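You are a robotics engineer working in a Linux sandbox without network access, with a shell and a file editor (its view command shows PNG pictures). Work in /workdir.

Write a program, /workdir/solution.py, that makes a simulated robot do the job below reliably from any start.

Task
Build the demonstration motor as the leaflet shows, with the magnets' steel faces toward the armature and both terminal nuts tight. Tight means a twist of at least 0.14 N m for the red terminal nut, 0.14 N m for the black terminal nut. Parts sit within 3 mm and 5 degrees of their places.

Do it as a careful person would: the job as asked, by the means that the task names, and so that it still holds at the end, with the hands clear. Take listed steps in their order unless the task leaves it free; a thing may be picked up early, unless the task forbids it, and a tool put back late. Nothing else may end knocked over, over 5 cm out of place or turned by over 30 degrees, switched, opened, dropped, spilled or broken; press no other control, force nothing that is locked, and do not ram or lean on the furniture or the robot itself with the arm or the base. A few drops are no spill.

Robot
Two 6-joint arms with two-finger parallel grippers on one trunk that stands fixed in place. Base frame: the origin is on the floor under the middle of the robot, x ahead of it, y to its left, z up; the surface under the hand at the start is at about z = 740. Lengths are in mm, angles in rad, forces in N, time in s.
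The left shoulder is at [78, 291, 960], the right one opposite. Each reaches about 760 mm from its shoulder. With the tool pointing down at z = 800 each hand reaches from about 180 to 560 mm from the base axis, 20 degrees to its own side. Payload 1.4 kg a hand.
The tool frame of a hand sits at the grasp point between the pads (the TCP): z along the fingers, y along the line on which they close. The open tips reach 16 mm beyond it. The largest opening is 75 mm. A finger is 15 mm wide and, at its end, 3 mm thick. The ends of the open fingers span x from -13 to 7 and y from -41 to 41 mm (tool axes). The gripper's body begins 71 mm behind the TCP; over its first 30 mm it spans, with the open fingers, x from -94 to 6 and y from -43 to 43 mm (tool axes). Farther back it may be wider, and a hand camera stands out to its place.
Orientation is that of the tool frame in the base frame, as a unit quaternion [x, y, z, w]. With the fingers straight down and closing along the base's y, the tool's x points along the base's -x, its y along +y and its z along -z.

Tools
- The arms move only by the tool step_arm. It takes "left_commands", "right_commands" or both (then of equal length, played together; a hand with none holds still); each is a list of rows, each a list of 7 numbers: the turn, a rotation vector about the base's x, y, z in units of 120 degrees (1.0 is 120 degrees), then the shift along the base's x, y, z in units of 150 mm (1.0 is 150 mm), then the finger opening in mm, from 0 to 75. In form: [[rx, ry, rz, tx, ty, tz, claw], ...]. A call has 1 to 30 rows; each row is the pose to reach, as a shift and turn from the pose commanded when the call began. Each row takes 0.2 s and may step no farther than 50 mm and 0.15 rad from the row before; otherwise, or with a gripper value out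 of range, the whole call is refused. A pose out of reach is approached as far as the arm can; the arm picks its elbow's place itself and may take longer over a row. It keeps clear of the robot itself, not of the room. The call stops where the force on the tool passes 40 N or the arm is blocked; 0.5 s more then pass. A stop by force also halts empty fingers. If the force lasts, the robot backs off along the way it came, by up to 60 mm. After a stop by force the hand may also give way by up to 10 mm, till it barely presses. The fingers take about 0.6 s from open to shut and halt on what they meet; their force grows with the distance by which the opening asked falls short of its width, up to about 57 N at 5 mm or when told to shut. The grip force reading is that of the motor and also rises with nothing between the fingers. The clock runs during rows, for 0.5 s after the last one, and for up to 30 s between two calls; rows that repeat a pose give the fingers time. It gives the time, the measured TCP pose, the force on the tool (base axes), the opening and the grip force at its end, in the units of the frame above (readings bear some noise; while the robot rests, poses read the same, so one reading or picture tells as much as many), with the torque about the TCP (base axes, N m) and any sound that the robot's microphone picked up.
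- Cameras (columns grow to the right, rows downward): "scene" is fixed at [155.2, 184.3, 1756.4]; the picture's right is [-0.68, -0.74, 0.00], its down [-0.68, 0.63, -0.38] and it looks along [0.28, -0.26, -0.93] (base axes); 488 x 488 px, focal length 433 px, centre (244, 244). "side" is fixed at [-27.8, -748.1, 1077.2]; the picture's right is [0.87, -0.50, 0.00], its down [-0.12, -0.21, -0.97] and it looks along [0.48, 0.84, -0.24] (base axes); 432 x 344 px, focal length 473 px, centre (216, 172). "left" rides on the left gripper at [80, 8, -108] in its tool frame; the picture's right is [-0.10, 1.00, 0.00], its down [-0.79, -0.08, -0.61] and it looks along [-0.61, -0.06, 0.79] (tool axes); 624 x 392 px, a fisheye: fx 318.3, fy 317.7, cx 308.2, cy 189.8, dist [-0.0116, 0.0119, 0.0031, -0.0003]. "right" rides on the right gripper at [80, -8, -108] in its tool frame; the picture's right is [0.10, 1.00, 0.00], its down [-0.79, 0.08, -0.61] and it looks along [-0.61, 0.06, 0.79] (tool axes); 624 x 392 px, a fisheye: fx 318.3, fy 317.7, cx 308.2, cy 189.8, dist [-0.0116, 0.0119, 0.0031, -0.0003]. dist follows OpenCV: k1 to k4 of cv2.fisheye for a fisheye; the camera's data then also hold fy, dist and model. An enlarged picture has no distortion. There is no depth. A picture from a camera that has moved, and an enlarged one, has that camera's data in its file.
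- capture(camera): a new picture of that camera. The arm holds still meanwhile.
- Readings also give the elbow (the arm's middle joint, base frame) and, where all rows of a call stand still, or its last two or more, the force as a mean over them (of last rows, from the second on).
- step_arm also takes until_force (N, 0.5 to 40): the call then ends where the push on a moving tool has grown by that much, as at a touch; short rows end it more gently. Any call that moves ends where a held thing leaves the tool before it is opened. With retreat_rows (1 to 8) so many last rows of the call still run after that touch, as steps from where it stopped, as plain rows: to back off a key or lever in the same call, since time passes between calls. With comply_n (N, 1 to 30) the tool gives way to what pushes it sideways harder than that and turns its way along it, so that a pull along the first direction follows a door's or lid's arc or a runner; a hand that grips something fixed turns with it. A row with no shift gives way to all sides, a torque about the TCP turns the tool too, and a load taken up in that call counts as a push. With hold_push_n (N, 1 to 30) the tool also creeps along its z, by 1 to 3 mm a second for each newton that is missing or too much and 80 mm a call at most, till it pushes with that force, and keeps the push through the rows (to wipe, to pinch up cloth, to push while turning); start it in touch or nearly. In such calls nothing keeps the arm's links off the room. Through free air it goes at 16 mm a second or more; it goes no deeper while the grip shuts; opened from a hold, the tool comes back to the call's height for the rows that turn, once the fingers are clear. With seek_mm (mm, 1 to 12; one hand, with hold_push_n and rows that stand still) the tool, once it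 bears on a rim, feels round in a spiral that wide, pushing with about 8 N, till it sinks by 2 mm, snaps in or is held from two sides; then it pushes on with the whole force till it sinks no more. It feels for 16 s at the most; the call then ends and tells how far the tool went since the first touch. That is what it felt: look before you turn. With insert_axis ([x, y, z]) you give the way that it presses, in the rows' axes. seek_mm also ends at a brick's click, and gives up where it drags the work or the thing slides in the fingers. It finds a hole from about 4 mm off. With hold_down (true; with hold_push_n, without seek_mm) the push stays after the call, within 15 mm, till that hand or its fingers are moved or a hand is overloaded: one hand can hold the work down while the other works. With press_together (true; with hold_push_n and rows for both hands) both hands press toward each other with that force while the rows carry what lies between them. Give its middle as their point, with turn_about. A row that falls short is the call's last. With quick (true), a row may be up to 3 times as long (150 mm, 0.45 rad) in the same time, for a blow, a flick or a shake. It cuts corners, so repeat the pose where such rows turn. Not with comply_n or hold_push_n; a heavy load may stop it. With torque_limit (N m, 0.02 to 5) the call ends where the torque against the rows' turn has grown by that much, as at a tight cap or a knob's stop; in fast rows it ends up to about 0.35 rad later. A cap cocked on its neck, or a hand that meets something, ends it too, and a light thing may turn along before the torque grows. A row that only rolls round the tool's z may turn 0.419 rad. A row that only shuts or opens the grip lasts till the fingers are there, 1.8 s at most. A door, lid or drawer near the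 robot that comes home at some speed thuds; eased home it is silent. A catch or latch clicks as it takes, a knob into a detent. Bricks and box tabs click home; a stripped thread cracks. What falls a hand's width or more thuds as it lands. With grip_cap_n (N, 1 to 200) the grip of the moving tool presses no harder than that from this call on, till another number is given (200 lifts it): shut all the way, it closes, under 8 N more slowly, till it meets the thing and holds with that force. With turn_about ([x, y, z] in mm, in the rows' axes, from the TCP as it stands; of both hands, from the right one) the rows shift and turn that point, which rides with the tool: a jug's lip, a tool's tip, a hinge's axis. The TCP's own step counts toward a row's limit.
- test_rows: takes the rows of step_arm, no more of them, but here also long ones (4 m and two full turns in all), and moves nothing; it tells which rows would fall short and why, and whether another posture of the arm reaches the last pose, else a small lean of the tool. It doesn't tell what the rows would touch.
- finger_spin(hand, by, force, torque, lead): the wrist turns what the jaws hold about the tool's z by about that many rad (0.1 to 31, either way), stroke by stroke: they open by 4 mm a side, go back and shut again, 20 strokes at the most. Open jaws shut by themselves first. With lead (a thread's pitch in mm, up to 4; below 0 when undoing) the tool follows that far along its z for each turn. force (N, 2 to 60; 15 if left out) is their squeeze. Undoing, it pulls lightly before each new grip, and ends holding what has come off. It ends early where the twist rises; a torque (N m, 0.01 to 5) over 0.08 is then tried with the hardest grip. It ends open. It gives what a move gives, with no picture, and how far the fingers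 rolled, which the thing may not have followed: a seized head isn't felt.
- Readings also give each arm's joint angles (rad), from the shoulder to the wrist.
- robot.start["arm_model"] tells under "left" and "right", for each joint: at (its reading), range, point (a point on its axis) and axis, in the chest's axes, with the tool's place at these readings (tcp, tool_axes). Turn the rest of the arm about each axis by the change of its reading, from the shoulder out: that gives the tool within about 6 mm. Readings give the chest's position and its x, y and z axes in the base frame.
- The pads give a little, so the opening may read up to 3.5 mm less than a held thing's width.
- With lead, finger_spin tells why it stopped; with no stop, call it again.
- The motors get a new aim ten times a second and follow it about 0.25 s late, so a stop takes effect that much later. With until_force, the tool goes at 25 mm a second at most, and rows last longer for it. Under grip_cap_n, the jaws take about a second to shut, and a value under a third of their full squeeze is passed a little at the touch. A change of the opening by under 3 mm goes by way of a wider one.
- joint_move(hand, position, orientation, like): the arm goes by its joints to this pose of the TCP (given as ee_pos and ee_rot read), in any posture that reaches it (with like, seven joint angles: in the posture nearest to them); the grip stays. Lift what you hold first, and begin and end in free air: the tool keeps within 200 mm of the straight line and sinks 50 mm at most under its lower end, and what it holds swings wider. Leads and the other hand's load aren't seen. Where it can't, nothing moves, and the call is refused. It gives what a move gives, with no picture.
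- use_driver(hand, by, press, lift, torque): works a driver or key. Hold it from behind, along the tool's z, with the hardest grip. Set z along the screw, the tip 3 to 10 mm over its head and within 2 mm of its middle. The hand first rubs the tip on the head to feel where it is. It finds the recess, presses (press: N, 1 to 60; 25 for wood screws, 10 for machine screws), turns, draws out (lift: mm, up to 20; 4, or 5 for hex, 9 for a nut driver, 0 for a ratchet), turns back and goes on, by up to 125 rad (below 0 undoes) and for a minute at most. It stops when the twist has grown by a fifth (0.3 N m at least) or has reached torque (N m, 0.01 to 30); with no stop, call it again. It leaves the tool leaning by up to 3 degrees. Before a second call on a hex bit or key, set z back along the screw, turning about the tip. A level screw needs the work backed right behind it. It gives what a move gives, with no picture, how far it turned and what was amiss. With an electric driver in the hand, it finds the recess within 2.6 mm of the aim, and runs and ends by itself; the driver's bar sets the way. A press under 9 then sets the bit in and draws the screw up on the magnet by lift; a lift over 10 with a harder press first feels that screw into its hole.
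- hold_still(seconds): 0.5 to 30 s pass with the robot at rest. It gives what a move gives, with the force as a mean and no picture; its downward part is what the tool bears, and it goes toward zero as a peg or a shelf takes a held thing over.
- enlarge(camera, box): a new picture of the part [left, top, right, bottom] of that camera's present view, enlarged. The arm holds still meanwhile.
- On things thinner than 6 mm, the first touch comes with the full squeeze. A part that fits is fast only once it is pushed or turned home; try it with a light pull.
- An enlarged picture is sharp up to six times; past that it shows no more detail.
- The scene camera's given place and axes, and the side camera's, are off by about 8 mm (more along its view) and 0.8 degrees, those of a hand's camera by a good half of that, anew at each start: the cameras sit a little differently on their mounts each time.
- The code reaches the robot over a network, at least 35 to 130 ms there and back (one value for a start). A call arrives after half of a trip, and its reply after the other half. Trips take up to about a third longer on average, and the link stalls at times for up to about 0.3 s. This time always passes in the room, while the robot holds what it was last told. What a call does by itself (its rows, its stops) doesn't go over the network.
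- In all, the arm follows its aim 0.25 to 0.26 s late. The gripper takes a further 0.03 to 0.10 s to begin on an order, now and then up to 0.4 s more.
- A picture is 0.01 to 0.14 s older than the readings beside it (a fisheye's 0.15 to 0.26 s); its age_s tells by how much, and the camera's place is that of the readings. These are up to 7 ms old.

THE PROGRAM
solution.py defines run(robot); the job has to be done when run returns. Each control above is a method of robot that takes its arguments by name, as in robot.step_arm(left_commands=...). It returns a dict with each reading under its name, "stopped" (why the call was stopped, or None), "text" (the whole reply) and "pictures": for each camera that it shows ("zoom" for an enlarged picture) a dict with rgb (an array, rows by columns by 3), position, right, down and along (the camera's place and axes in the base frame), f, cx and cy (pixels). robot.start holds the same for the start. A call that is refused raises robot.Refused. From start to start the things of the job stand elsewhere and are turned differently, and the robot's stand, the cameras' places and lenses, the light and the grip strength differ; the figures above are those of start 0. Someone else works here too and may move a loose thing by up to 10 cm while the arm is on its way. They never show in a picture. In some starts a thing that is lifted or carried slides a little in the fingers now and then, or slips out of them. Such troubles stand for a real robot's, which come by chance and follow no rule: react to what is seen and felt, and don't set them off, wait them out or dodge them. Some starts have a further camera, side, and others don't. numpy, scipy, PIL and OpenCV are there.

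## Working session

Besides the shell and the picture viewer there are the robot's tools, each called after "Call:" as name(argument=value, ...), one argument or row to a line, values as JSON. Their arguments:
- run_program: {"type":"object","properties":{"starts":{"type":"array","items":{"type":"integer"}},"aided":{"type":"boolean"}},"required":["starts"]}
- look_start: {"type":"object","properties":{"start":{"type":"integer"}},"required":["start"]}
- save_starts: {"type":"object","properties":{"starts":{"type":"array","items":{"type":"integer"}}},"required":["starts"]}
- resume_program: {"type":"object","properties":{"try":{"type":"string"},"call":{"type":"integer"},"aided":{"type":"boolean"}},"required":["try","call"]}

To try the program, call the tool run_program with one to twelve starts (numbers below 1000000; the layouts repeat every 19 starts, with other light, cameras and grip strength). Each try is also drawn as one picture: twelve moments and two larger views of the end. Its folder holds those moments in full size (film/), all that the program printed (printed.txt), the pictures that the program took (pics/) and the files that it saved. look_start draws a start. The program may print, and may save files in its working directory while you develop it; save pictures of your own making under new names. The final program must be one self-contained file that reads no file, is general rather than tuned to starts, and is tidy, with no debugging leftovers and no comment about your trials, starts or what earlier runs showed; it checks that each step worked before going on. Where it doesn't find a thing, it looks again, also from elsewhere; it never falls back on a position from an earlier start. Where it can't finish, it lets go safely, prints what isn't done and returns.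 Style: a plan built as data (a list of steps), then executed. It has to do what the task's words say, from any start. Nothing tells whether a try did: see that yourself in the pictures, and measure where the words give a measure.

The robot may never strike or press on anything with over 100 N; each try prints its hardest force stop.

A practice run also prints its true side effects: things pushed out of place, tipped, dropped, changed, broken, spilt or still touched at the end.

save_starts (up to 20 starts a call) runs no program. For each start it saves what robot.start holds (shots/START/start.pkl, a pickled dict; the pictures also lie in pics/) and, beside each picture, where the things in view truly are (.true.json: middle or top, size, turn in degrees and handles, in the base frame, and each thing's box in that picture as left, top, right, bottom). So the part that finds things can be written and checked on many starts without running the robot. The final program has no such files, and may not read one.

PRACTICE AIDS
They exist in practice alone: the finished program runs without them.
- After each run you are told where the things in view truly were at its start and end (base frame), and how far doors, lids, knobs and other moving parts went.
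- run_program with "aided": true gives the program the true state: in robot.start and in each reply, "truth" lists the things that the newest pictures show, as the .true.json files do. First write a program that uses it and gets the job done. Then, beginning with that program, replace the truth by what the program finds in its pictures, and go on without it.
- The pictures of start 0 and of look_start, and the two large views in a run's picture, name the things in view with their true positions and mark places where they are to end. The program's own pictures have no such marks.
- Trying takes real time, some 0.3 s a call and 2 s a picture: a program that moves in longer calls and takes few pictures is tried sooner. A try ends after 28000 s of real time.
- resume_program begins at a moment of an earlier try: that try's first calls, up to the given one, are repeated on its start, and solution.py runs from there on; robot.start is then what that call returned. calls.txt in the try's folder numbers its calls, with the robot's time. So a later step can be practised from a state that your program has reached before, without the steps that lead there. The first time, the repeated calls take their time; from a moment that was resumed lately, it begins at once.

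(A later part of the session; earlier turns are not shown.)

View /workdir/pics/m.png

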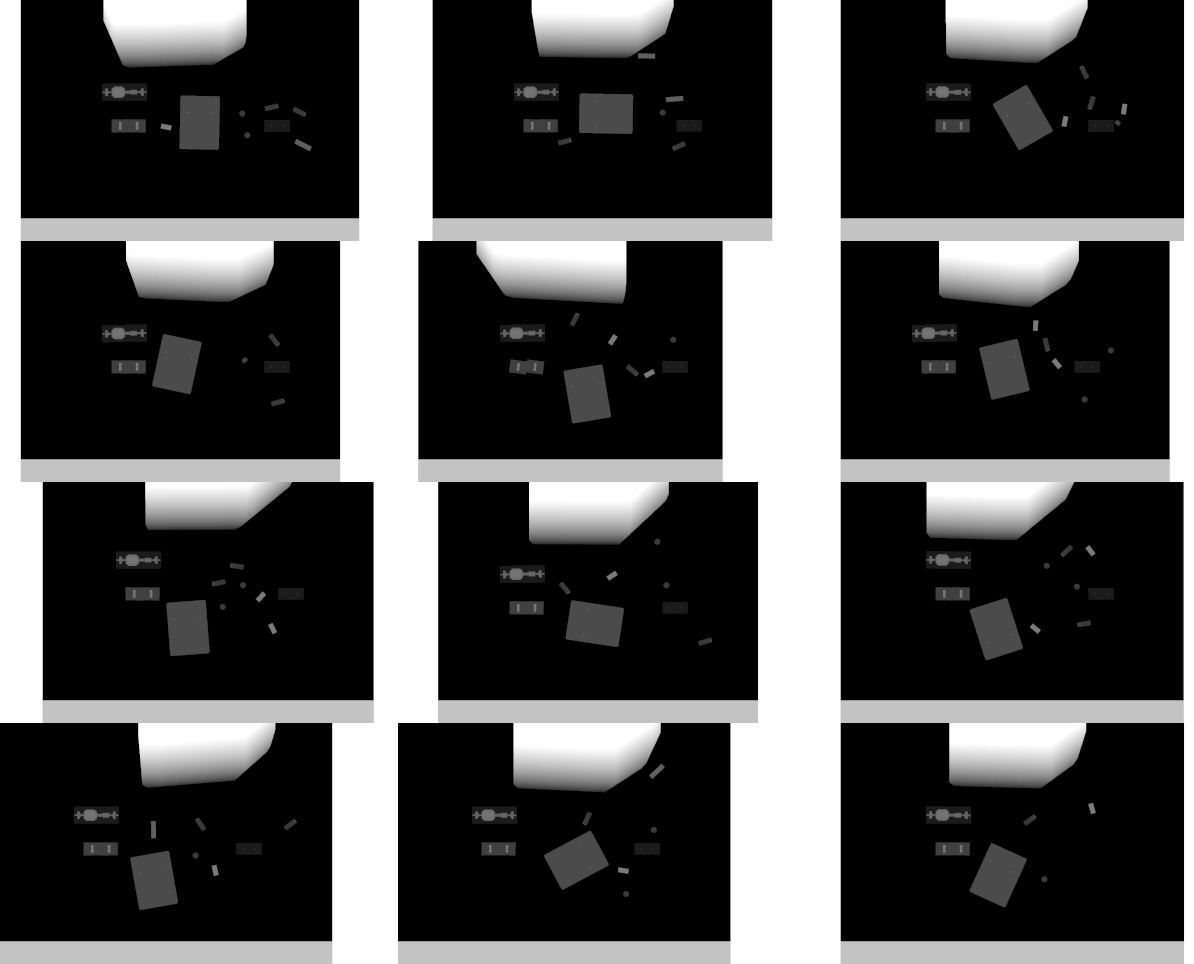

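```bash
cd /workdir && ls -la . src data && wc -l src/*.py
```

```text
.:
total 384
drwxr-xr-x  9 agent agent   4096 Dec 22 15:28 .
drwxr-xr-x 22 root  root    4096 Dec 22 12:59 ..
drwxr-xr-x  2 agent agent   4096 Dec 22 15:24 __pycache__
-rw-r--r--  1 agent agent   1015 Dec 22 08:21 an4.py
-rw-r--r--  1 agent agent   1042 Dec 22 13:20 an7.py
-rw-r--r--  1 agent agent 158632 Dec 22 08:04 cal.pkl
-rw-r--r--  1 agent agent   1941 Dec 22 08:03 cal1.py
-rw-r--r--  1 agent agent    507 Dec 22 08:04 cal2.py
-rw-r--r--  1 agent agent   1341 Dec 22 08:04 cal3.py
-rw-r--r--  1 agent agent   1898 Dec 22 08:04 cal4.py
-rw-r--r--  1 agent agent   1327 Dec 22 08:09 cal5.py
-rw-r--r--  1 agent agent   1078 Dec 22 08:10 cal7.pkl
drwxr-xr-x  2 agent agent   4096 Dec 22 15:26 data
-rw-r--r--  1 agent agent   2116 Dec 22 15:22 dev.py
-rw-r--r--  1 agent agent   2875 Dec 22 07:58 exp1.py
-rw-r--r--  1 agent agent   3842 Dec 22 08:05 exp2.py
-rw-r--r--  1 agent agent    841 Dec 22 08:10 exp3.py
-rw-r--r--  1 agent agent   1279 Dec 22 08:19 exp4.py
-rw-r--r--  1 agent agent   2209 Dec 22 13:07 exp7.py
-rw-r--r--  1 agent agent   1365 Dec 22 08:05 exphead.py
-rw-r--r--  1 agent agent   1368 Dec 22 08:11 fing.py
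-rw-r--r--  1 agent agent   2803 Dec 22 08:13 fing2.py
-rw-r--r--  1 agent agent   1541 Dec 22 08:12 geo.py
-rw-r--r--  1 agent agent    584 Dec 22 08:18 lay.py
-rwxr-xr-x  1 agent agent    131 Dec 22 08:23 mk.sh
-rw-r--r--  1 agent agent    523 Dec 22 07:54 mont.py
-rw-r--r--  1 agent agent   4704 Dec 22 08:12 parts1.py
drwxr-xr-x  2 agent agent   4096 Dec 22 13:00 pics
-rw-r--r--  1 agent agent   1416 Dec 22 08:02 rect.py
drwxr-xr-x 41 agent agent   4096 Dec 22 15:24 runs
drwxr-xr-x 21 agent agent   4096 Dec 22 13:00 shots
-rw-r--r--  1 agent agent  54751 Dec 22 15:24 solution.py
drwxr-xr-x  2 agent agent   4096 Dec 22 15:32 src
drwxr-xr-x  3 agent agent   4096 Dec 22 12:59 start0
-rw-r--r--  1 agent agent    414 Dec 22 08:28 t1.py
-rw-r--r--  1 agent agent   2050 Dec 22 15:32 t2.py
-rw-r--r--  1 agent agent    590 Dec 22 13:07 vm.py
-rw-r--r--  1 agent agent    974 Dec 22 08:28 x5.py
-rw-r--r--  1 agent agent   2460 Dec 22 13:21 x6.py
-rw-r--r--  1 agent agent    554 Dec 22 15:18 x7.py
-rw-r--r--  1 agent agent    854 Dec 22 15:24 x8.py
-rw-r--r--  1 agent agent   7358 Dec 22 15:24 xhead.py

data:
total 182172
drwxr-xr-x 2 agent agent    4096 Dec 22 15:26 .
drwxr-xr-x 9 agent agent    4096 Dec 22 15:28 ..
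-rw-r--r-- 1 agent agent  613015 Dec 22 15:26 colours.pkl
-rw-r--r-- 1 agent agent 9784037 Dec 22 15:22 scene20.pkl
-rw-r--r-- 1 agent agent 9784042 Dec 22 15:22 scene21.pkl
-rw-r--r-- 1 agent agent 9784039 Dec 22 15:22 scene22.pkl
-rw-r--r-- 1 agent agent 9784035 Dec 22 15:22 scene23.pkl
-rw-r--r-- 1 agent agent 9784035 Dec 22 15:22 scene24.pkl
-rw-r--r-- 1 agent agent 9784033 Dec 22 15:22 scene25.pkl
-rw-r--r-- 1 agent agent 9784033 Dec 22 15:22 scene26.pkl
-rw-r--r-- 1 agent agent 9784035 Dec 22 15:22 scene27.pkl
-rw-r--r-- 1 agent agent 9784033 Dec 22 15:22 scene28.pkl
-rw-r--r-- 1 agent agent 9784040 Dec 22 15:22 scene29.pkl
-rw-r--r-- 1 agent agent 9784032 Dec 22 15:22 scene30.pkl
-rw-r--r-- 1 agent agent 9784033 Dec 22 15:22 scene31.pkl
-rw-r--r-- 1 agent agent 9784035 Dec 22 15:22 scene32.pkl
-rw-r--r-- 1 agent agent 9784039 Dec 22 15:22 scene33.pkl
-rw-r--r-- 1 agent agent 9784039 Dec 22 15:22 scene34.pkl
-rw-r--r-- 1 agent agent 9784044 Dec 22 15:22 scene35.pkl
-rw-r--r-- 1 agent agent 9784047 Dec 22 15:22 scene36.pkl
-rw-r--r-- 1 agent agent 9784049 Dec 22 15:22 scene37.pkl
-rw-r--r-- 1 agent agent 9784032 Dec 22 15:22 scene38.pkl

src:
total 92
drwxr-xr-x 2 agent agent  4096 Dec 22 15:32 .
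drwxr-xr-x 9 agent agent  4096 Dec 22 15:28 ..
-rw-r--r-- 1 agent agent  5554 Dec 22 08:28 a_kin.py
-rw-r--r-- 1 agent agent 18806 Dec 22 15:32 b_shape.py
-rw-r--r-- 1 agent agent  8130 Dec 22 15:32 c_parts.py
-rw-r--r-- 1 agent agent  5887 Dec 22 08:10 d_calib.py
-rw-r--r-- 1 agent agent  2020 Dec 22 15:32 d_relief.py
-rw-r--r-- 1 agent agent  7573 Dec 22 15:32 d_search.py
-rw-r--r-- 1 agent agent 10529 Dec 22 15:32 e_hand.py
-rw-r--r-- 1 agent agent  4134 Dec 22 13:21 f_plan.py
-rw-r--r-- 1 agent agent  7603 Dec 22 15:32 g_bench.py
  157 src/a_kin.py
  369 src/b_shape.py
  182 src/c_parts.py
  133 src/d_calib.py
   38 src/d_relief.py
  151 src/d_search.py
  205 src/e_hand.py
   85 src/f_plan.py
  156 src/g_bench.py
 1476 total
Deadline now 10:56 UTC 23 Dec
Run 012: magnet pocket 8 deep OK. seek_mm=9 (push 6) seated magnet 2/3 from 2-3mm off. Dead band systematic (reversal up->down: +2-3mm outward, z lag 3.5). Vertical stiffness ~0.4N/mm. Left arm would not go down at (230,0) (keeps clear of robot) -> use test_rows / model the stand. Post left the fingers during many taps/spirals (cause unknown).
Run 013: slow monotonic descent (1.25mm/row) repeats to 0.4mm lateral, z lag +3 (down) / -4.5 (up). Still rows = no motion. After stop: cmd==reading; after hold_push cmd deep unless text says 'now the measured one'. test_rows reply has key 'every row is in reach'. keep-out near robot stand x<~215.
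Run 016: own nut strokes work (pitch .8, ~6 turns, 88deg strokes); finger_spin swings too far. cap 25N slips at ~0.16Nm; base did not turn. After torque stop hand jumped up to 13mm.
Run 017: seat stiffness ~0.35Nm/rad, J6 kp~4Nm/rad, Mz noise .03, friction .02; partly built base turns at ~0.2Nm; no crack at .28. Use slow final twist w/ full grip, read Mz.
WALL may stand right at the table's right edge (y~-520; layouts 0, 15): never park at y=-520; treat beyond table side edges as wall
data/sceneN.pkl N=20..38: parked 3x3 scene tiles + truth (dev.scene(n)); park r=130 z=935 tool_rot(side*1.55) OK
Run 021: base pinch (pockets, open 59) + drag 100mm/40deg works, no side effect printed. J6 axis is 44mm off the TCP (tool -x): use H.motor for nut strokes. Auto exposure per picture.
```

```bash
cd /workdir && cat src/a_kin.py src/b_shape.py
```

```text
import numpy as np
import cv2
from scipy import ndimage
from scipy.spatial import ConvexHull
from scipy.spatial.transform import Rotation

HANDS = ('left', 'right')
TABLE = 740.0
UP = np.array([0.0, 0.0, 1.0])


# ----------------------------------------------------------------------------
# Rigid poses (4 x 4 matrices, mm)
# ----------------------------------------------------------------------------

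def pose(p=(0, 0, 0), rot=None):
    T = np.eye(4)
    T[:3, 3] = p
    if rot is not None:
        T[:3, :3] = rot
    return T


def turn(v):
    return Rotation.from_rotvec(v).as_matrix()


def turn_of(rot):
    return Rotation.from_matrix(rot).as_rotvec()


def flat(x, y, yaw, z=TABLE):
    return pose((x, y, z), turn((0, 0, yaw)))


def yaw_of(T):
    return np.arctan2(T[1, 0] - T[0, 1], T[0, 0] + T[1, 1])


def inv(T):
    out = np.zeros_like(T)
    rot = np.swapaxes(T[..., :3, :3], -1, -2)
    out[..., :3, :3] = rot
    out[..., :3, 3] = -(rot @ T[..., :3, 3:])[..., 0]
    out[..., 3, 3] = 1
    return out


def apply(T, pts):
    return np.asarray(pts, float) @ np.swapaxes(T[..., :3, :3], -1, -2) + (
        T[:3, 3] if T.ndim == 2 else T[..., None, :3, 3])


def nudge(v):
    """The pose of a shift v[:3] and a turn v[3:]."""
    return pose(v[:3], turn(v[3:]))


def gap(A, B):
    """The shift and turn, in A's own axes, that lead from A to B."""
    D = inv(A) @ B
    return np.r_[D[:3, 3], turn_of(D[:3, :3])]


def lifted(T, dz):
    out = T.copy()
    out[..., 2, 3] += dz
    return out


def wrap(a):
    return (a + np.pi) % (2 * np.pi) - np.pi


def unit(v):
    v = np.asarray(v, float)
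    return v / np.maximum(np.linalg.norm(v, axis=-1, keepdims=True), 1e-12)


def tool_rot(yaw, lean=0.0, roll=0.0):
    """Fingers down, the camera behind as seen along yaw; lean tips the fingers forward."""
    return turn((0, 0, yaw)) @ turn((0, -lean, 0)) @ turn((roll, 0, 0)) @ np.diag([-1.0, 1.0, -1.0])


# ----------------------------------------------------------------------------
# Arm kinematics
# ----------------------------------------------------------------------------

class Chain:
    """The six moving joints of an arm, from the robot's own description."""

    MOVING = [0, 1, 3, 4, 5, 6]

    def __init__(self, model, chest):
        self.axes = unit(np.array(model['axis'])[self.MOVING])
        self.points = np.array(model['point'], float)[self.MOVING] + chest
        self.range = np.array(model['range'])[self.MOVING]
        self.home = pose(np.array(model['tcp']) + chest,
                         Rotation.from_matrix(np.array(model['tool_axes']).T).as_matrix())
        for j, angle in enumerate(np.array(model['at'])[self.MOVING]):
            back = self.joint(j, -angle)
            self.axes[j + 1:] = self.axes[j + 1:] @ back[:3, :3].T
            self.points[j + 1:] = apply(back, self.points[j + 1:])
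            self.home = back @ self.home
        self.axes = np.round(self.axes)
        self.home[:3, :3] = np.round(self.home[:3, :3])
        p = self.points
        self.foot = np.array([p[0, 0], p[0, 1], p[1, 2]])
        wrist = np.array([p[5, 0], p[4, 1], p[4, 2]])
        self.tool_offset = apply(inv(self.home), wrist)
        self.shoulder_out = p[1, 0] - p[0, 0]
        self.links = [np.linalg.norm(v) for v in (p[2] - p[1], p[3] - p[2], wrist - p[3])]
        self.crook = np.arctan2(p[2, 0] - p[3, 0], p[3, 2] - p[2, 2])

    def joint(self, j, angle):
        rot = turn(self.axes[j] * angle)
        return pose(self.points[j] - rot @ self.points[j], rot)

    def frames(self, q):
        out = [np.eye(4)]
        for j in range(6):
            out.append(out[-1] @ self.joint(j, q[j]))
        return out

    def forward(self, q):
        return self.frames(q)[-1] @ self.home

    def jacobian(self, q):
        """Shift of the TCP and turn of the tool, in base axes, for each joint."""
        frames = self.frames(q)
        tcp = (frames[-1] @ self.home)[:3, 3]
        axes = np.array([frames[j][:3, :3] @ self.axes[j] for j in range(6)])
        points = np.array([apply(frames[j], self.points[j]) for j in range(6)])
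        return np.c_[np.cross(axes, tcp - points), axes].T

    def inverse(self, T):
        """Elbow-up joint angles for poses T, and how far (rad) they keep from the nearest limit."""
        x, z = T[..., :3, 0], T[..., :3, 2]
        w = T[..., :3, 3] + T[..., :3, :3] @ self.tool_offset - self.foot
        heading = np.arctan2(w[..., 1], w[..., 0])
        c, s = np.cos(heading), np.sin(heading)
        side = self.axes[0, 2]
        z_out, z_across = c * z[..., 0] + s * z[..., 1], c * z[..., 1] - s * z[..., 0]
        pitch = np.arctan2(z_out, z[..., 2]) % (2 * np.pi)
        q5 = np.arccos(np.clip(side * z_across, -1, 1))
        hinge = np.stack([np.cos(pitch) * c, np.cos(pitch) * s, -np.sin(pitch)], -1)
        q6 = side * np.arctan2((np.cross(hinge, x) * z).sum(-1), (hinge * x).sum(-1))
        a, b, d = self.links
        out = np.hypot(w[..., 0], w[..., 1]) - self.shoulder_out - d * np.sin(pitch)
        up = w[..., 2] - d * np.cos(pitch)
        cos_bend = (out ** 2 + up ** 2 - a * a - b * b) / (2 * a * b)
        bend = np.arccos(np.clip(cos_bend, -1, 1))
        q2 = np.arctan2(out, up) - np.arctan2(b * np.sin(bend), a + b * np.cos(bend))
        q3 = bend + self.crook
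        q = np.stack([side * heading, q2, q3, pitch - q2 - q3, q5, q6], -1)
        room = np.minimum(q - self.range[:, 0], self.range[:, 1] - q).min(-1)
        return q, np.minimum(room, 0.5 * (bend - 0.25) + np.minimum(1 - cos_bend, 0))


# ----------------------------------------------------------------------------
# Shapes: unions of convex solids, with the edges that a camera can see on them
# ----------------------------------------------------------------------------

CREASE, CONTOUR, DRAWN = range(3)
ALONG_X = np.array([[0.0, 0, 1], [1, 0, 0], [0, 1, 0]])
ALONG_Y = np.array([[0.0, 1, 0], [0, 0, 1], [1, 0, 0]])


def ring(radius, count=32, x=0.0, y=0.0):
    a = np.arange(count) * 2 * np.pi / count
    return np.c_[x + radius * np.cos(a), y + radius * np.sin(a)]


def oblong(x0, x1, y0, y1):
    return np.array([[x0, y0], [x1, y0], [x1, y1], [x0, y1]], float)


def rounded(half_x, half_y, radius):
    a = np.linspace(0, np.pi / 2, 5)
    return np.vstack([np.c_[sx * (half_x - radius) + radius * np.cos(a + k * np.pi / 2),
                            sy * (half_y - radius) + radius * np.sin(a + k * np.pi / 2)]
                      for k, (sx, sy) in enumerate(((1, 1), (-1, 1), (-1, -1), (1, -1)))])


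class Shape:
    def __init__(self):
        self.solids, self.faces, self.lines, self.marks = [], [], [], []

    def solid(self, low, high, paint, edges='all'):
        """A convex solid between two outlines with matching corners; edges: 'all', 'contour' or 'none'."""
        n = len(low)
        middle = (low.mean(0) + high.mean(0)) / 2
        polygons = [np.array([low[i], low[(i + 1) % n], high[(i + 1) % n], high[i]]) for i in range(n)]
        polygons += [low, high]
        normals = []
        for polygon in polygons:
            normal = unit(np.cross(polygon, np.roll(polygon, -1, 0)).sum(0))
            normals.append(normal * np.sign(normal @ (polygon.mean(0) - middle)))
            self.faces.append((polygon, normals[-1], paint))
        corners = np.vstack([low, high])
        normals = np.array(normals)
        self.solids.append((normals, (corners @ normals.T).max(0), corners, paint))
        for i in range(n if edges != 'none' else 0):
            j = (i + 1) % n
            smooth = edges == 'contour' or normals[i] @ normals[j] > 0.88
            self.lines.append((low[j], high[j], normals[i], normals[j], CONTOUR if smooth else CREASE))
            if edges == 'all':
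                self.lines += [(low[i], low[j], normals[i], normals[n], CREASE),
                               (high[i], high[j], normals[i], normals[n + 1], CREASE)]
        return self

    def prism(self, outline, z0, z1, paint, axes=np.eye(3), top=None, edges='all'):
        top = outline if top is None else top
        return self.solid(np.c_[outline, np.full(len(outline), z0)] @ axes.T,
                          np.c_[top, np.full(len(top), z1)] @ axes.T, paint, edges)

    def box(self, x0, x1, y0, y1, z0, z1, paint, edges='all'):
        return self.prism(oblong(x0, x1, y0, y1), z0, z1, paint, edges=edges)

    def mark(self, outline, z, paint=None, facing=1.0):
        """An outline drawn on a level face: a label, or the rim of a hole."""
        points = np.c_[outline, np.full(len(outline), z)]
        self.lines += [(a, b, UP * facing, UP * facing, DRAWN) for a, b in zip(points, np.roll(points, -1, 0))]
        if paint:
            self.marks.append((points, UP * facing, paint))
        return self

    def paint_at(self, points):
        """For each point the index of the paint of the solid it lies in, or -1."""
        found = np.full(points.shape[:-1], -1)
        paints = [solid[3] for solid in self.solids]
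        for normals, offsets, _, paint in self.solids:
            found[(points @ normals.T < offsets).all(-1)] = paints.index(paint)
        return found

    def finish(self):
        """Strews points along the edges, leaving out those hidden in or flush with a neighbour."""
        rows = []
        for a, b, n1, n2, kind in self.lines:
            length = np.linalg.norm(b - a)
            count = max(1, int(length / 1.2))
            for s in (np.arange(count) + 0.5) / count:
                if count < 4 or 0.9 < s * length < length - 0.9:
                    rows.append(np.r_[a + s * (b - a), (b - a) / length, n1, n2, kind])
        rows = np.array(rows).reshape(-1, 13)
        p, t, n1, n2, kind = rows[:, :3], rows[:, 3:6], rows[:, 6:9], rows[:, 9:12], rows[:, 12]
        angles = (np.arange(8) + 0.5) * np.pi / 4
        around = n1[:, None] * np.cos(angles)[:, None] + np.cross(t, n1)[:, None] * np.sin(angles)[:, None]
        paints = self.paint_at(p[:, None] + 0.1 * around)
        filled = (paints >= 0).sum(1)
        one_paint = ((paints < 0) | (paints == paints.max(1, keepdims=True))).all(1)
        flush = (filled == 4) & one_paint & ((n1 * n2).sum(1) < 0.3)
        keep = (kind == DRAWN) | ((filled < 7) & ~flush)
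        self.p, self.t, self.n1, self.n2, self.smooth = (v[keep] for v in (p, t, n1, n2, kind == CONTOUR))
        self.corners = np.vstack([solid[2] for solid in self.solids])
        self.middle = (self.corners.min(0) + self.corners.max(0)) / 2
        self.radius = np.linalg.norm(self.corners - self.middle, axis=1).max()
        self.skin = self.strew_skin()
        return self

    def strew_skin(self, count=260):
        """For each paint: points on the open surface, their normals, and the area that each stands for."""
        rng, skin = np.random.default_rng(0), {}
        faces = self.faces + self.marks
        for paint in sorted({face[2] for face in faces}):
            pieces = [(P[0], P[i], P[i + 1], n) for P, n, own in faces if own == paint for i in range(1, len(P) - 1)]
            a, b, c, n = (np.array(v) for v in zip(*pieces))
            area = np.cumsum(np.linalg.norm(np.cross(b - a, c - a), axis=1) / 2)
            k = np.searchsorted(area, (np.arange(count) + 0.5) / count * area[-1])
            s, t = np.sort(rng.random((count, 2)), axis=1).T[..., None]
            points = s * a[k] + (t - s) * b[k] + (1 - t) * c[k]
            bare = self.paint_at(points + 0.1 * n[k]) < 0
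            for P, _, own in self.marks:
                if own != paint:
                    bare &= ((points < P.min(0) - 0.01) | (points > P.max(0) + 0.01)).any(1)
            skin[paint] = points[bare], n[k][bare], area[-1] / count
        return skin

    def hides(self, eye, points, grow=0.0):
        """Which of the points this shape hides from the eye (both in the shape's own axes)."""
        hidden = np.zeros(len(points), bool)
        rays = points - eye
        for normals, offsets, _, _ in self.solids:
            room = offsets + grow - normals @ eye
            rate = rays @ normals.T
            reach = room / np.where(np.abs(rate) < 1e-9, 1e-9, rate)
            enter = np.where(rate <= -1e-9, reach, 0).max(1)
            leave = np.where(rate > -1e-9, reach, 1).min(1)
            hidden |= enter < np.minimum(leave, 1)
        return hidden

    def distance(self, points):
        """A lower bound of the distance from the points to the shape."""
        return np.min([(points @ normals.T - offsets).max(-1) for normals, offsets, _, _ in self.solids], 0)


# ----------------------------------------------------------------------------
# Pictures, and fitting a shape's edges to them
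# ----------------------------------------------------------------------------

# How each paint can look: middles and widths in log red / green, log blue / green and log brightness,
# all counted from the table's green. Tops, sides and glare differ, and bare metal mirrors its surroundings.
GREEN = np.array([-0.18, -0.29, 0.0])
PAINTS = {
    'table': [(0, 0, -0.1, .035, .035, .35)],
    'paper': [(.27, .1, .35, .08, .1, .3)],
    'wood': [(.52, -.16, 0, .06, .06, .3), (.44, -.22, -.55, .08, .08, .3)],
    'hole': [(.52, -.15, -.7, .12, .18, .35), (.6, .05, -1.8, .6, .15, .5)],
    'red': [(1.1, .05, -.7, .22, .09, .4), (.65, .12, .15, .2, .06, .3), (.8, -.05, -.9, .2, .05, .35)],
    'blue': [(-.1, .65, -.6, .15, .2, .4), (.15, .45, .2, .08, .12, .35)],
    'black': [(.25, .15, -.7, .05, .05, .3), (.03, -.02, -1.25, .08, .08, .3), (.3, 0, -1.3, .12, .12, .4)],
    'dark': [(.24, .17, -.55, .06, .06, .35), (.05, 0, -1.1, .08, .08, .3)],
    'brown': [(.64, .03, -.7, .09, .05, .3), (.52, -.08, -1.25, .16, .07, .3), (.85, 0, -.9, .1, .1, .3)],
    'copper': [(.61, -.45, 0, .08, .12, .35), (.82, -.5, -.8, .15, .25, .4), (.3, -.4, -.65, .1, .18, .25)],
    'brass': [(.43, -.5, .3, .06, .15, .35), (.4, -.55, -.65, .13, .25, .35), (.3, -.15, -.9, .06, .12, .25)],
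    'steel': [(.03, 0, -.4, .06, .05, .17), (.24, .17, .1, .06, .06, .5), (.48, -.15, -.45, .1, .1, .3)],
    'iron': [(.21, .17, -.35, .06, .05, .35)],
}


class Picture:
    """An enlarged (undistorted) picture; self.T is where its camera is thought to be."""

    def __init__(self, data):
        self.rgb = np.asarray(data['rgb'])
        self.f, self.centre = data['f'], np.array([data['cx'], data['cy']]) - 0.5
        axes = np.array([data['right'], data['down'], data['along']], float).T
        self.told = pose(data['position'], Rotation.from_matrix(axes).as_matrix())
        self.T = self.told
        self.size = np.array(self.rgb.shape[1::-1])
        self.soft = cv2.GaussianBlur(self.rgb.astype(np.float32), (0, 0), 0.7)
        self.tints, self.likeness = None, {}

    def balanced(self):
        """The picture's tints, with the camera's cast and exposure taken out by the table and the wood."""
        r, g, b = np.moveaxis(np.log(self.soft + 8), -1, 0)
        tints = np.stack([r - g, b - g, g], -1) - GREEN.astype(np.float32)
        some = tints[::4, ::4].reshape(-1, 3)
        misses = np.vstack([some - PAINTS[paint][0][:3] for paint in ('table', 'wood')])
        misses = misses[np.abs(misses[:, :2]).max(1) < 0.11]
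        cast = np.percentile(misses, (50, 50, 60), axis=0).diagonal() if len(misses) > 50 else (0, 0, g.mean())
        return tints - np.float32(cast)

    def like(self, paint):
        """For each pixel, from 0 to 1, how much it looks like this paint."""
        if self.tints is None:
            self.tints = self.balanced()
        if paint not in self.likeness:
            far = np.min([cv2.transform(((self.tints - look[:3]) / look[3:]) ** 2, np.ones((1, 3)))
                          for look in np.float32(PAINTS[paint])], 0)
            self.likeness[paint] = 1 / (1 + (far / 7) ** 3)
        return self.likeness[paint]

    def at(self, image, uv):
        i, j = (np.clip(uv[..., k] + 0.5, 0, self.size[k] - 1).astype(int) for k in (0, 1))
        return image[j, i]

    def project(self, points):
        return points[..., :2] / np.maximum(points[..., 2:], 1.0) * self.f + self.centre

    def pixel(self, points):
        return self.project(apply(inv(self.T), points))

    def shows(self, uv, margin=0):
        return ((uv >= margin) & (uv <= self.size - 1 - margin)).all(-1)

    def on_level(self, uv, z):
        rays = np.c_[(np.atleast_2d(uv) - self.centre) / self.f, np.ones(len(np.atleast_2d(uv)))] @ self.T[:3, :3].T
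        return self.T[:3, 3] + rays * ((z - self.T[2, 3]) / np.minimum(rays[:, 2], -1e-3))[:, None]


def seen_edges(picture, shape, T, others=(), most=260):
    """The shape's edge points in view at pose T: indices, pixels, normals, and how a nudge moves them."""
    C = inv(picture.T) @ T
    eye = inv(C)[:3, 3]
    sight = unit(eye - shape.p)
    f1, f2 = (sight * shape.n1).sum(1), (sight * shape.n2).sum(1)
    keep = np.where(shape.smooth, f1 * f2 <= 0, np.maximum(f1, f2) > 0.03)
    ahead = apply(C, shape.p)
    keep &= (ahead[:, 2] > 20) & picture.shows(picture.project(ahead), 4)
    keep &= np.abs((sight * shape.t).sum(1)) < 0.97
    index = np.flatnonzero(keep)
    index = index[~shape.hides(eye, shape.p[index] + 0.05 * sight[index], -0.04)]
    for other, place, grow in others:
        relative = inv(place) @ T
        index = index[~other.hides(apply(relative, eye), apply(relative, shape.p[index] + 0.3 * sight[index]), grow)]
    if len(index) > most:
        index = index[np.linspace(0, len(index) - 1, most).astype(int)]
    P = ahead[index]
    uv = picture.project(P)
    along = unit(picture.project(apply(C, shape.p[index] + 0.1 * shape.t[index])) - uv)
    normal = np.c_[-along[:, 1], along[:, 0]]
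    slope = np.c_[normal, -(normal * P[:, :2]).sum(1) / P[:, 2]] * (picture.f / P[:, 2:]) @ C[:3, :3]
    return index, uv, normal, np.c_[slope, np.cross(shape.p[index], slope)]


def edge_strength(picture, uv, normal, reach, blur):
    """How strong an edge is met along each normal, at whole pixels from -reach to reach."""
    steps = np.arange(-reach - 1, reach + 2)
    along = np.c_[normal[:, 1], -normal[:, 0]]
    profile = 0
    for side in (-2.0, -1.0, 0.0, 1.0, 2.0):
        at = (uv + side * along)[:, None] + steps[:, None] * normal[:, None]
        profile = profile + cv2.remap(picture.soft, at.astype(np.float32), None, cv2.INTER_LINEAR,
                                      borderMode=cv2.BORDER_REPLICATE) / 5
    if blur:
        profile = ndimage.gaussian_filter1d(profile, blur, axis=1, mode='nearest')
    change = np.linalg.norm(profile[:, 2:] - profile[:, :-2], axis=2) * (1 + blur / 2)
    level = ndimage.uniform_filter1d(np.linalg.norm(profile, axis=2), 9, axis=1)[:, 1:-1]
    return change, change / (level + 45)


def edge_peaks(picture, uv, normal, reach, blur):
    """The three best edges along each normal: their offsets in pixels, and their worth from 0 to 1."""
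    change, strength = edge_strength(picture, uv, normal, reach, blur)
    left, mid, right = change[:, :-2], change[:, 1:-1], change[:, 2:]
    worth = strength[:, 1:-1] ** 2 / (strength[:, 1:-1] ** 2 + 0.07 ** 2)
    worth = np.where((mid >= left) & (mid > right), worth, 0)
    offset = np.arange(1 - reach, reach) + 0.5 * (left - right) / np.minimum(left - 2 * mid + right, -1e-6)
    best = np.argsort(-np.where(worth > 0, strength[:, 1:-1], 0), axis=1)[:, :3 if reach < 9 else 6]
    return np.take_along_axis(offset, best, 1), np.take_along_axis(worth, best, 1)


class Fit:
    """A fitted pose T, its covariance, what the pictures alone tell, and the share of edges met."""

    def __init__(self, T, cov, info=None, share=0.0, count=0):
        self.T, self.cov, self.share, self.count, self.worth = T, cov, share, count, 0.0
        self.info = np.zeros((6, 6)) if info is None else info


def spread(shift, twist_deg):
    """A covariance from standard deviations (one or three each) in mm and degrees."""
    return np.diag(np.r_[np.broadcast_to(shift, 3), np.radians(np.broadcast_to(twist_deg, 3))] ** 2)


def carried(cov, T):
    """A covariance of nudges in one frame, as nudges in the frame that has pose T in it."""
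    M = adjoint(inv(T))
    return M @ cov @ M.T


def adjoint(T):
    rot = T[:3, :3]
    return np.block([[rot, np.cross(T[:3, 3], rot.T).T], [np.zeros((3, 3)), rot]])


def search_edges(picture, shape, T, cov, others, rng):
    """The nudge, of those that the covariance allows, which lays most edges on edges in the picture."""
    _, uv, normal, slope = seen_edges(picture, shape, T, others, 170)
    if len(uv) < 12:
        return np.zeros(6)
    root = np.linalg.cholesky(cov + 1e-12 * np.eye(6))
    gain = slope @ root
    width = np.sqrt((gain ** 2).sum(1).mean())
    reach = int(np.clip(3.5 * width, 5, 70))
    offset, worth = edge_peaks(picture, uv, normal, reach, 0.8)
    cells = np.arange(-reach, reach + 1)
    rows = np.arange(len(uv))

    def score(z, sigma):
        table = (worth[:, :, None] * np.exp(-0.5 * ((cells - offset[:, :, None]) / sigma) ** 2)).max(1)
        moved = np.clip(np.rint(z @ gain.T), -reach, reach).astype(int) + reach
        return table[rows, moved].mean(1) - 0.004 * (z ** 2).sum(1)

    def pull(z, sigma):
        miss = offset - (z @ gain.T)[:, :, None]
        weight = worth * np.exp(-0.5 * (miss / sigma) ** 2)
        best = weight.argmax(2)[..., None]
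        miss, weight = np.take_along_axis(miss, best, 2)[..., 0], np.take_along_axis(weight, best, 2)[..., 0]
        weight = weight / (sigma ** 2 * 0.008 * len(uv))
        stiff = (gain.T * weight[:, None, :]) @ gain + np.eye(6)
        return z + np.linalg.solve(stiff, ((weight * miss) @ gain - z)[..., None])[..., 0]

    z = np.vstack([np.zeros(6), rng.normal(size=(2500, 6)) * 1.25])
    sigma = max(1.5, 0.25 * width)
    z = z[np.argsort(-score(z, sigma))[:60]]
    while True:
        for _ in range(4):
            z = pull(z, sigma)
        if sigma <= 1.0:
            return root @ z[np.argmax(score(z, 1.0))]
        sigma = max(1.0, sigma * 0.6)


def fit_edges(picture, shape, start, cov, others=(), centre=None):
    """Fits the pose of a shape that is expected at centre with that covariance, beginning at start."""
    centre = start if centre is None else centre
    rng = np.random.default_rng(0)
    T = start @ nudge(search_edges(picture, shape, start, cov, others, rng))
    T = T @ nudge(search_edges(picture, shape, T, cov * 0.15, others, rng))
    prior = np.linalg.inv(cov + 1e-12 * np.eye(6))
    for sigma in (1.6, 1.0, 0.7):
        _, uv, normal, slope = seen_edges(picture, shape, T, others, 420)
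        if len(uv) < 12:
            return Fit(centre, cov)
        offset, worth = edge_peaks(picture, uv, normal, 5, 0)
        step, off_centre = np.zeros(6), gap(centre, T)
        for _ in range(4):
            miss = offset - (slope @ step)[:, None]
            weight = worth / (1 + (miss / sigma) ** 2) ** 2
            best = weight.argmax(1)[:, None]
            miss, weight = np.take_along_axis(miss, best, 1)[:, 0], np.take_along_axis(weight, best, 1)[:, 0]
            scale = min(1.0, 60 / len(uv)) / 0.5 ** 2
            info = scale * (slope.T * weight) @ slope
            step = step + np.linalg.solve(info + prior, scale * (weight * miss) @ slope - prior @ (off_centre + step))
        T = T @ nudge(step)
    met = (worth * (np.abs(offset - (slope @ step)[:, None]) < 1.3)).max(1)
    return Fit(T, np.linalg.inv(info + prior), info, float(met.mean()), len(uv))


def paint_match(picture, shape, T, others=()):
    """From 0 to 1, how well the picture's colours are those of the shape at T; small patches count for more."""
    eye, total, weight = apply(inv(T), picture.T[:3, 3]), 0.0, 1e-9
    for paint, (points, normals, area) in shape.skin.items():
        sight = unit(eye - points)
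        facing, uv = (sight * normals).sum(1), picture.pixel(apply(T, points))
        index = np.flatnonzero((facing > 0) & picture.shows(uv))
        for other, place, grow in [(shape, T, -0.04), *others]:
            relative = inv(place) @ T
            index = index[~other.hides(apply(relative, eye), apply(relative, (points + 0.3 * sight)[index]), grow)]
        if len(index):
            share = (area * facing[index].sum()) ** 0.4
            total += share * np.average(picture.at(picture.like(paint), uv[index]), weights=facing[index])
            weight += share
    return total / weight
```

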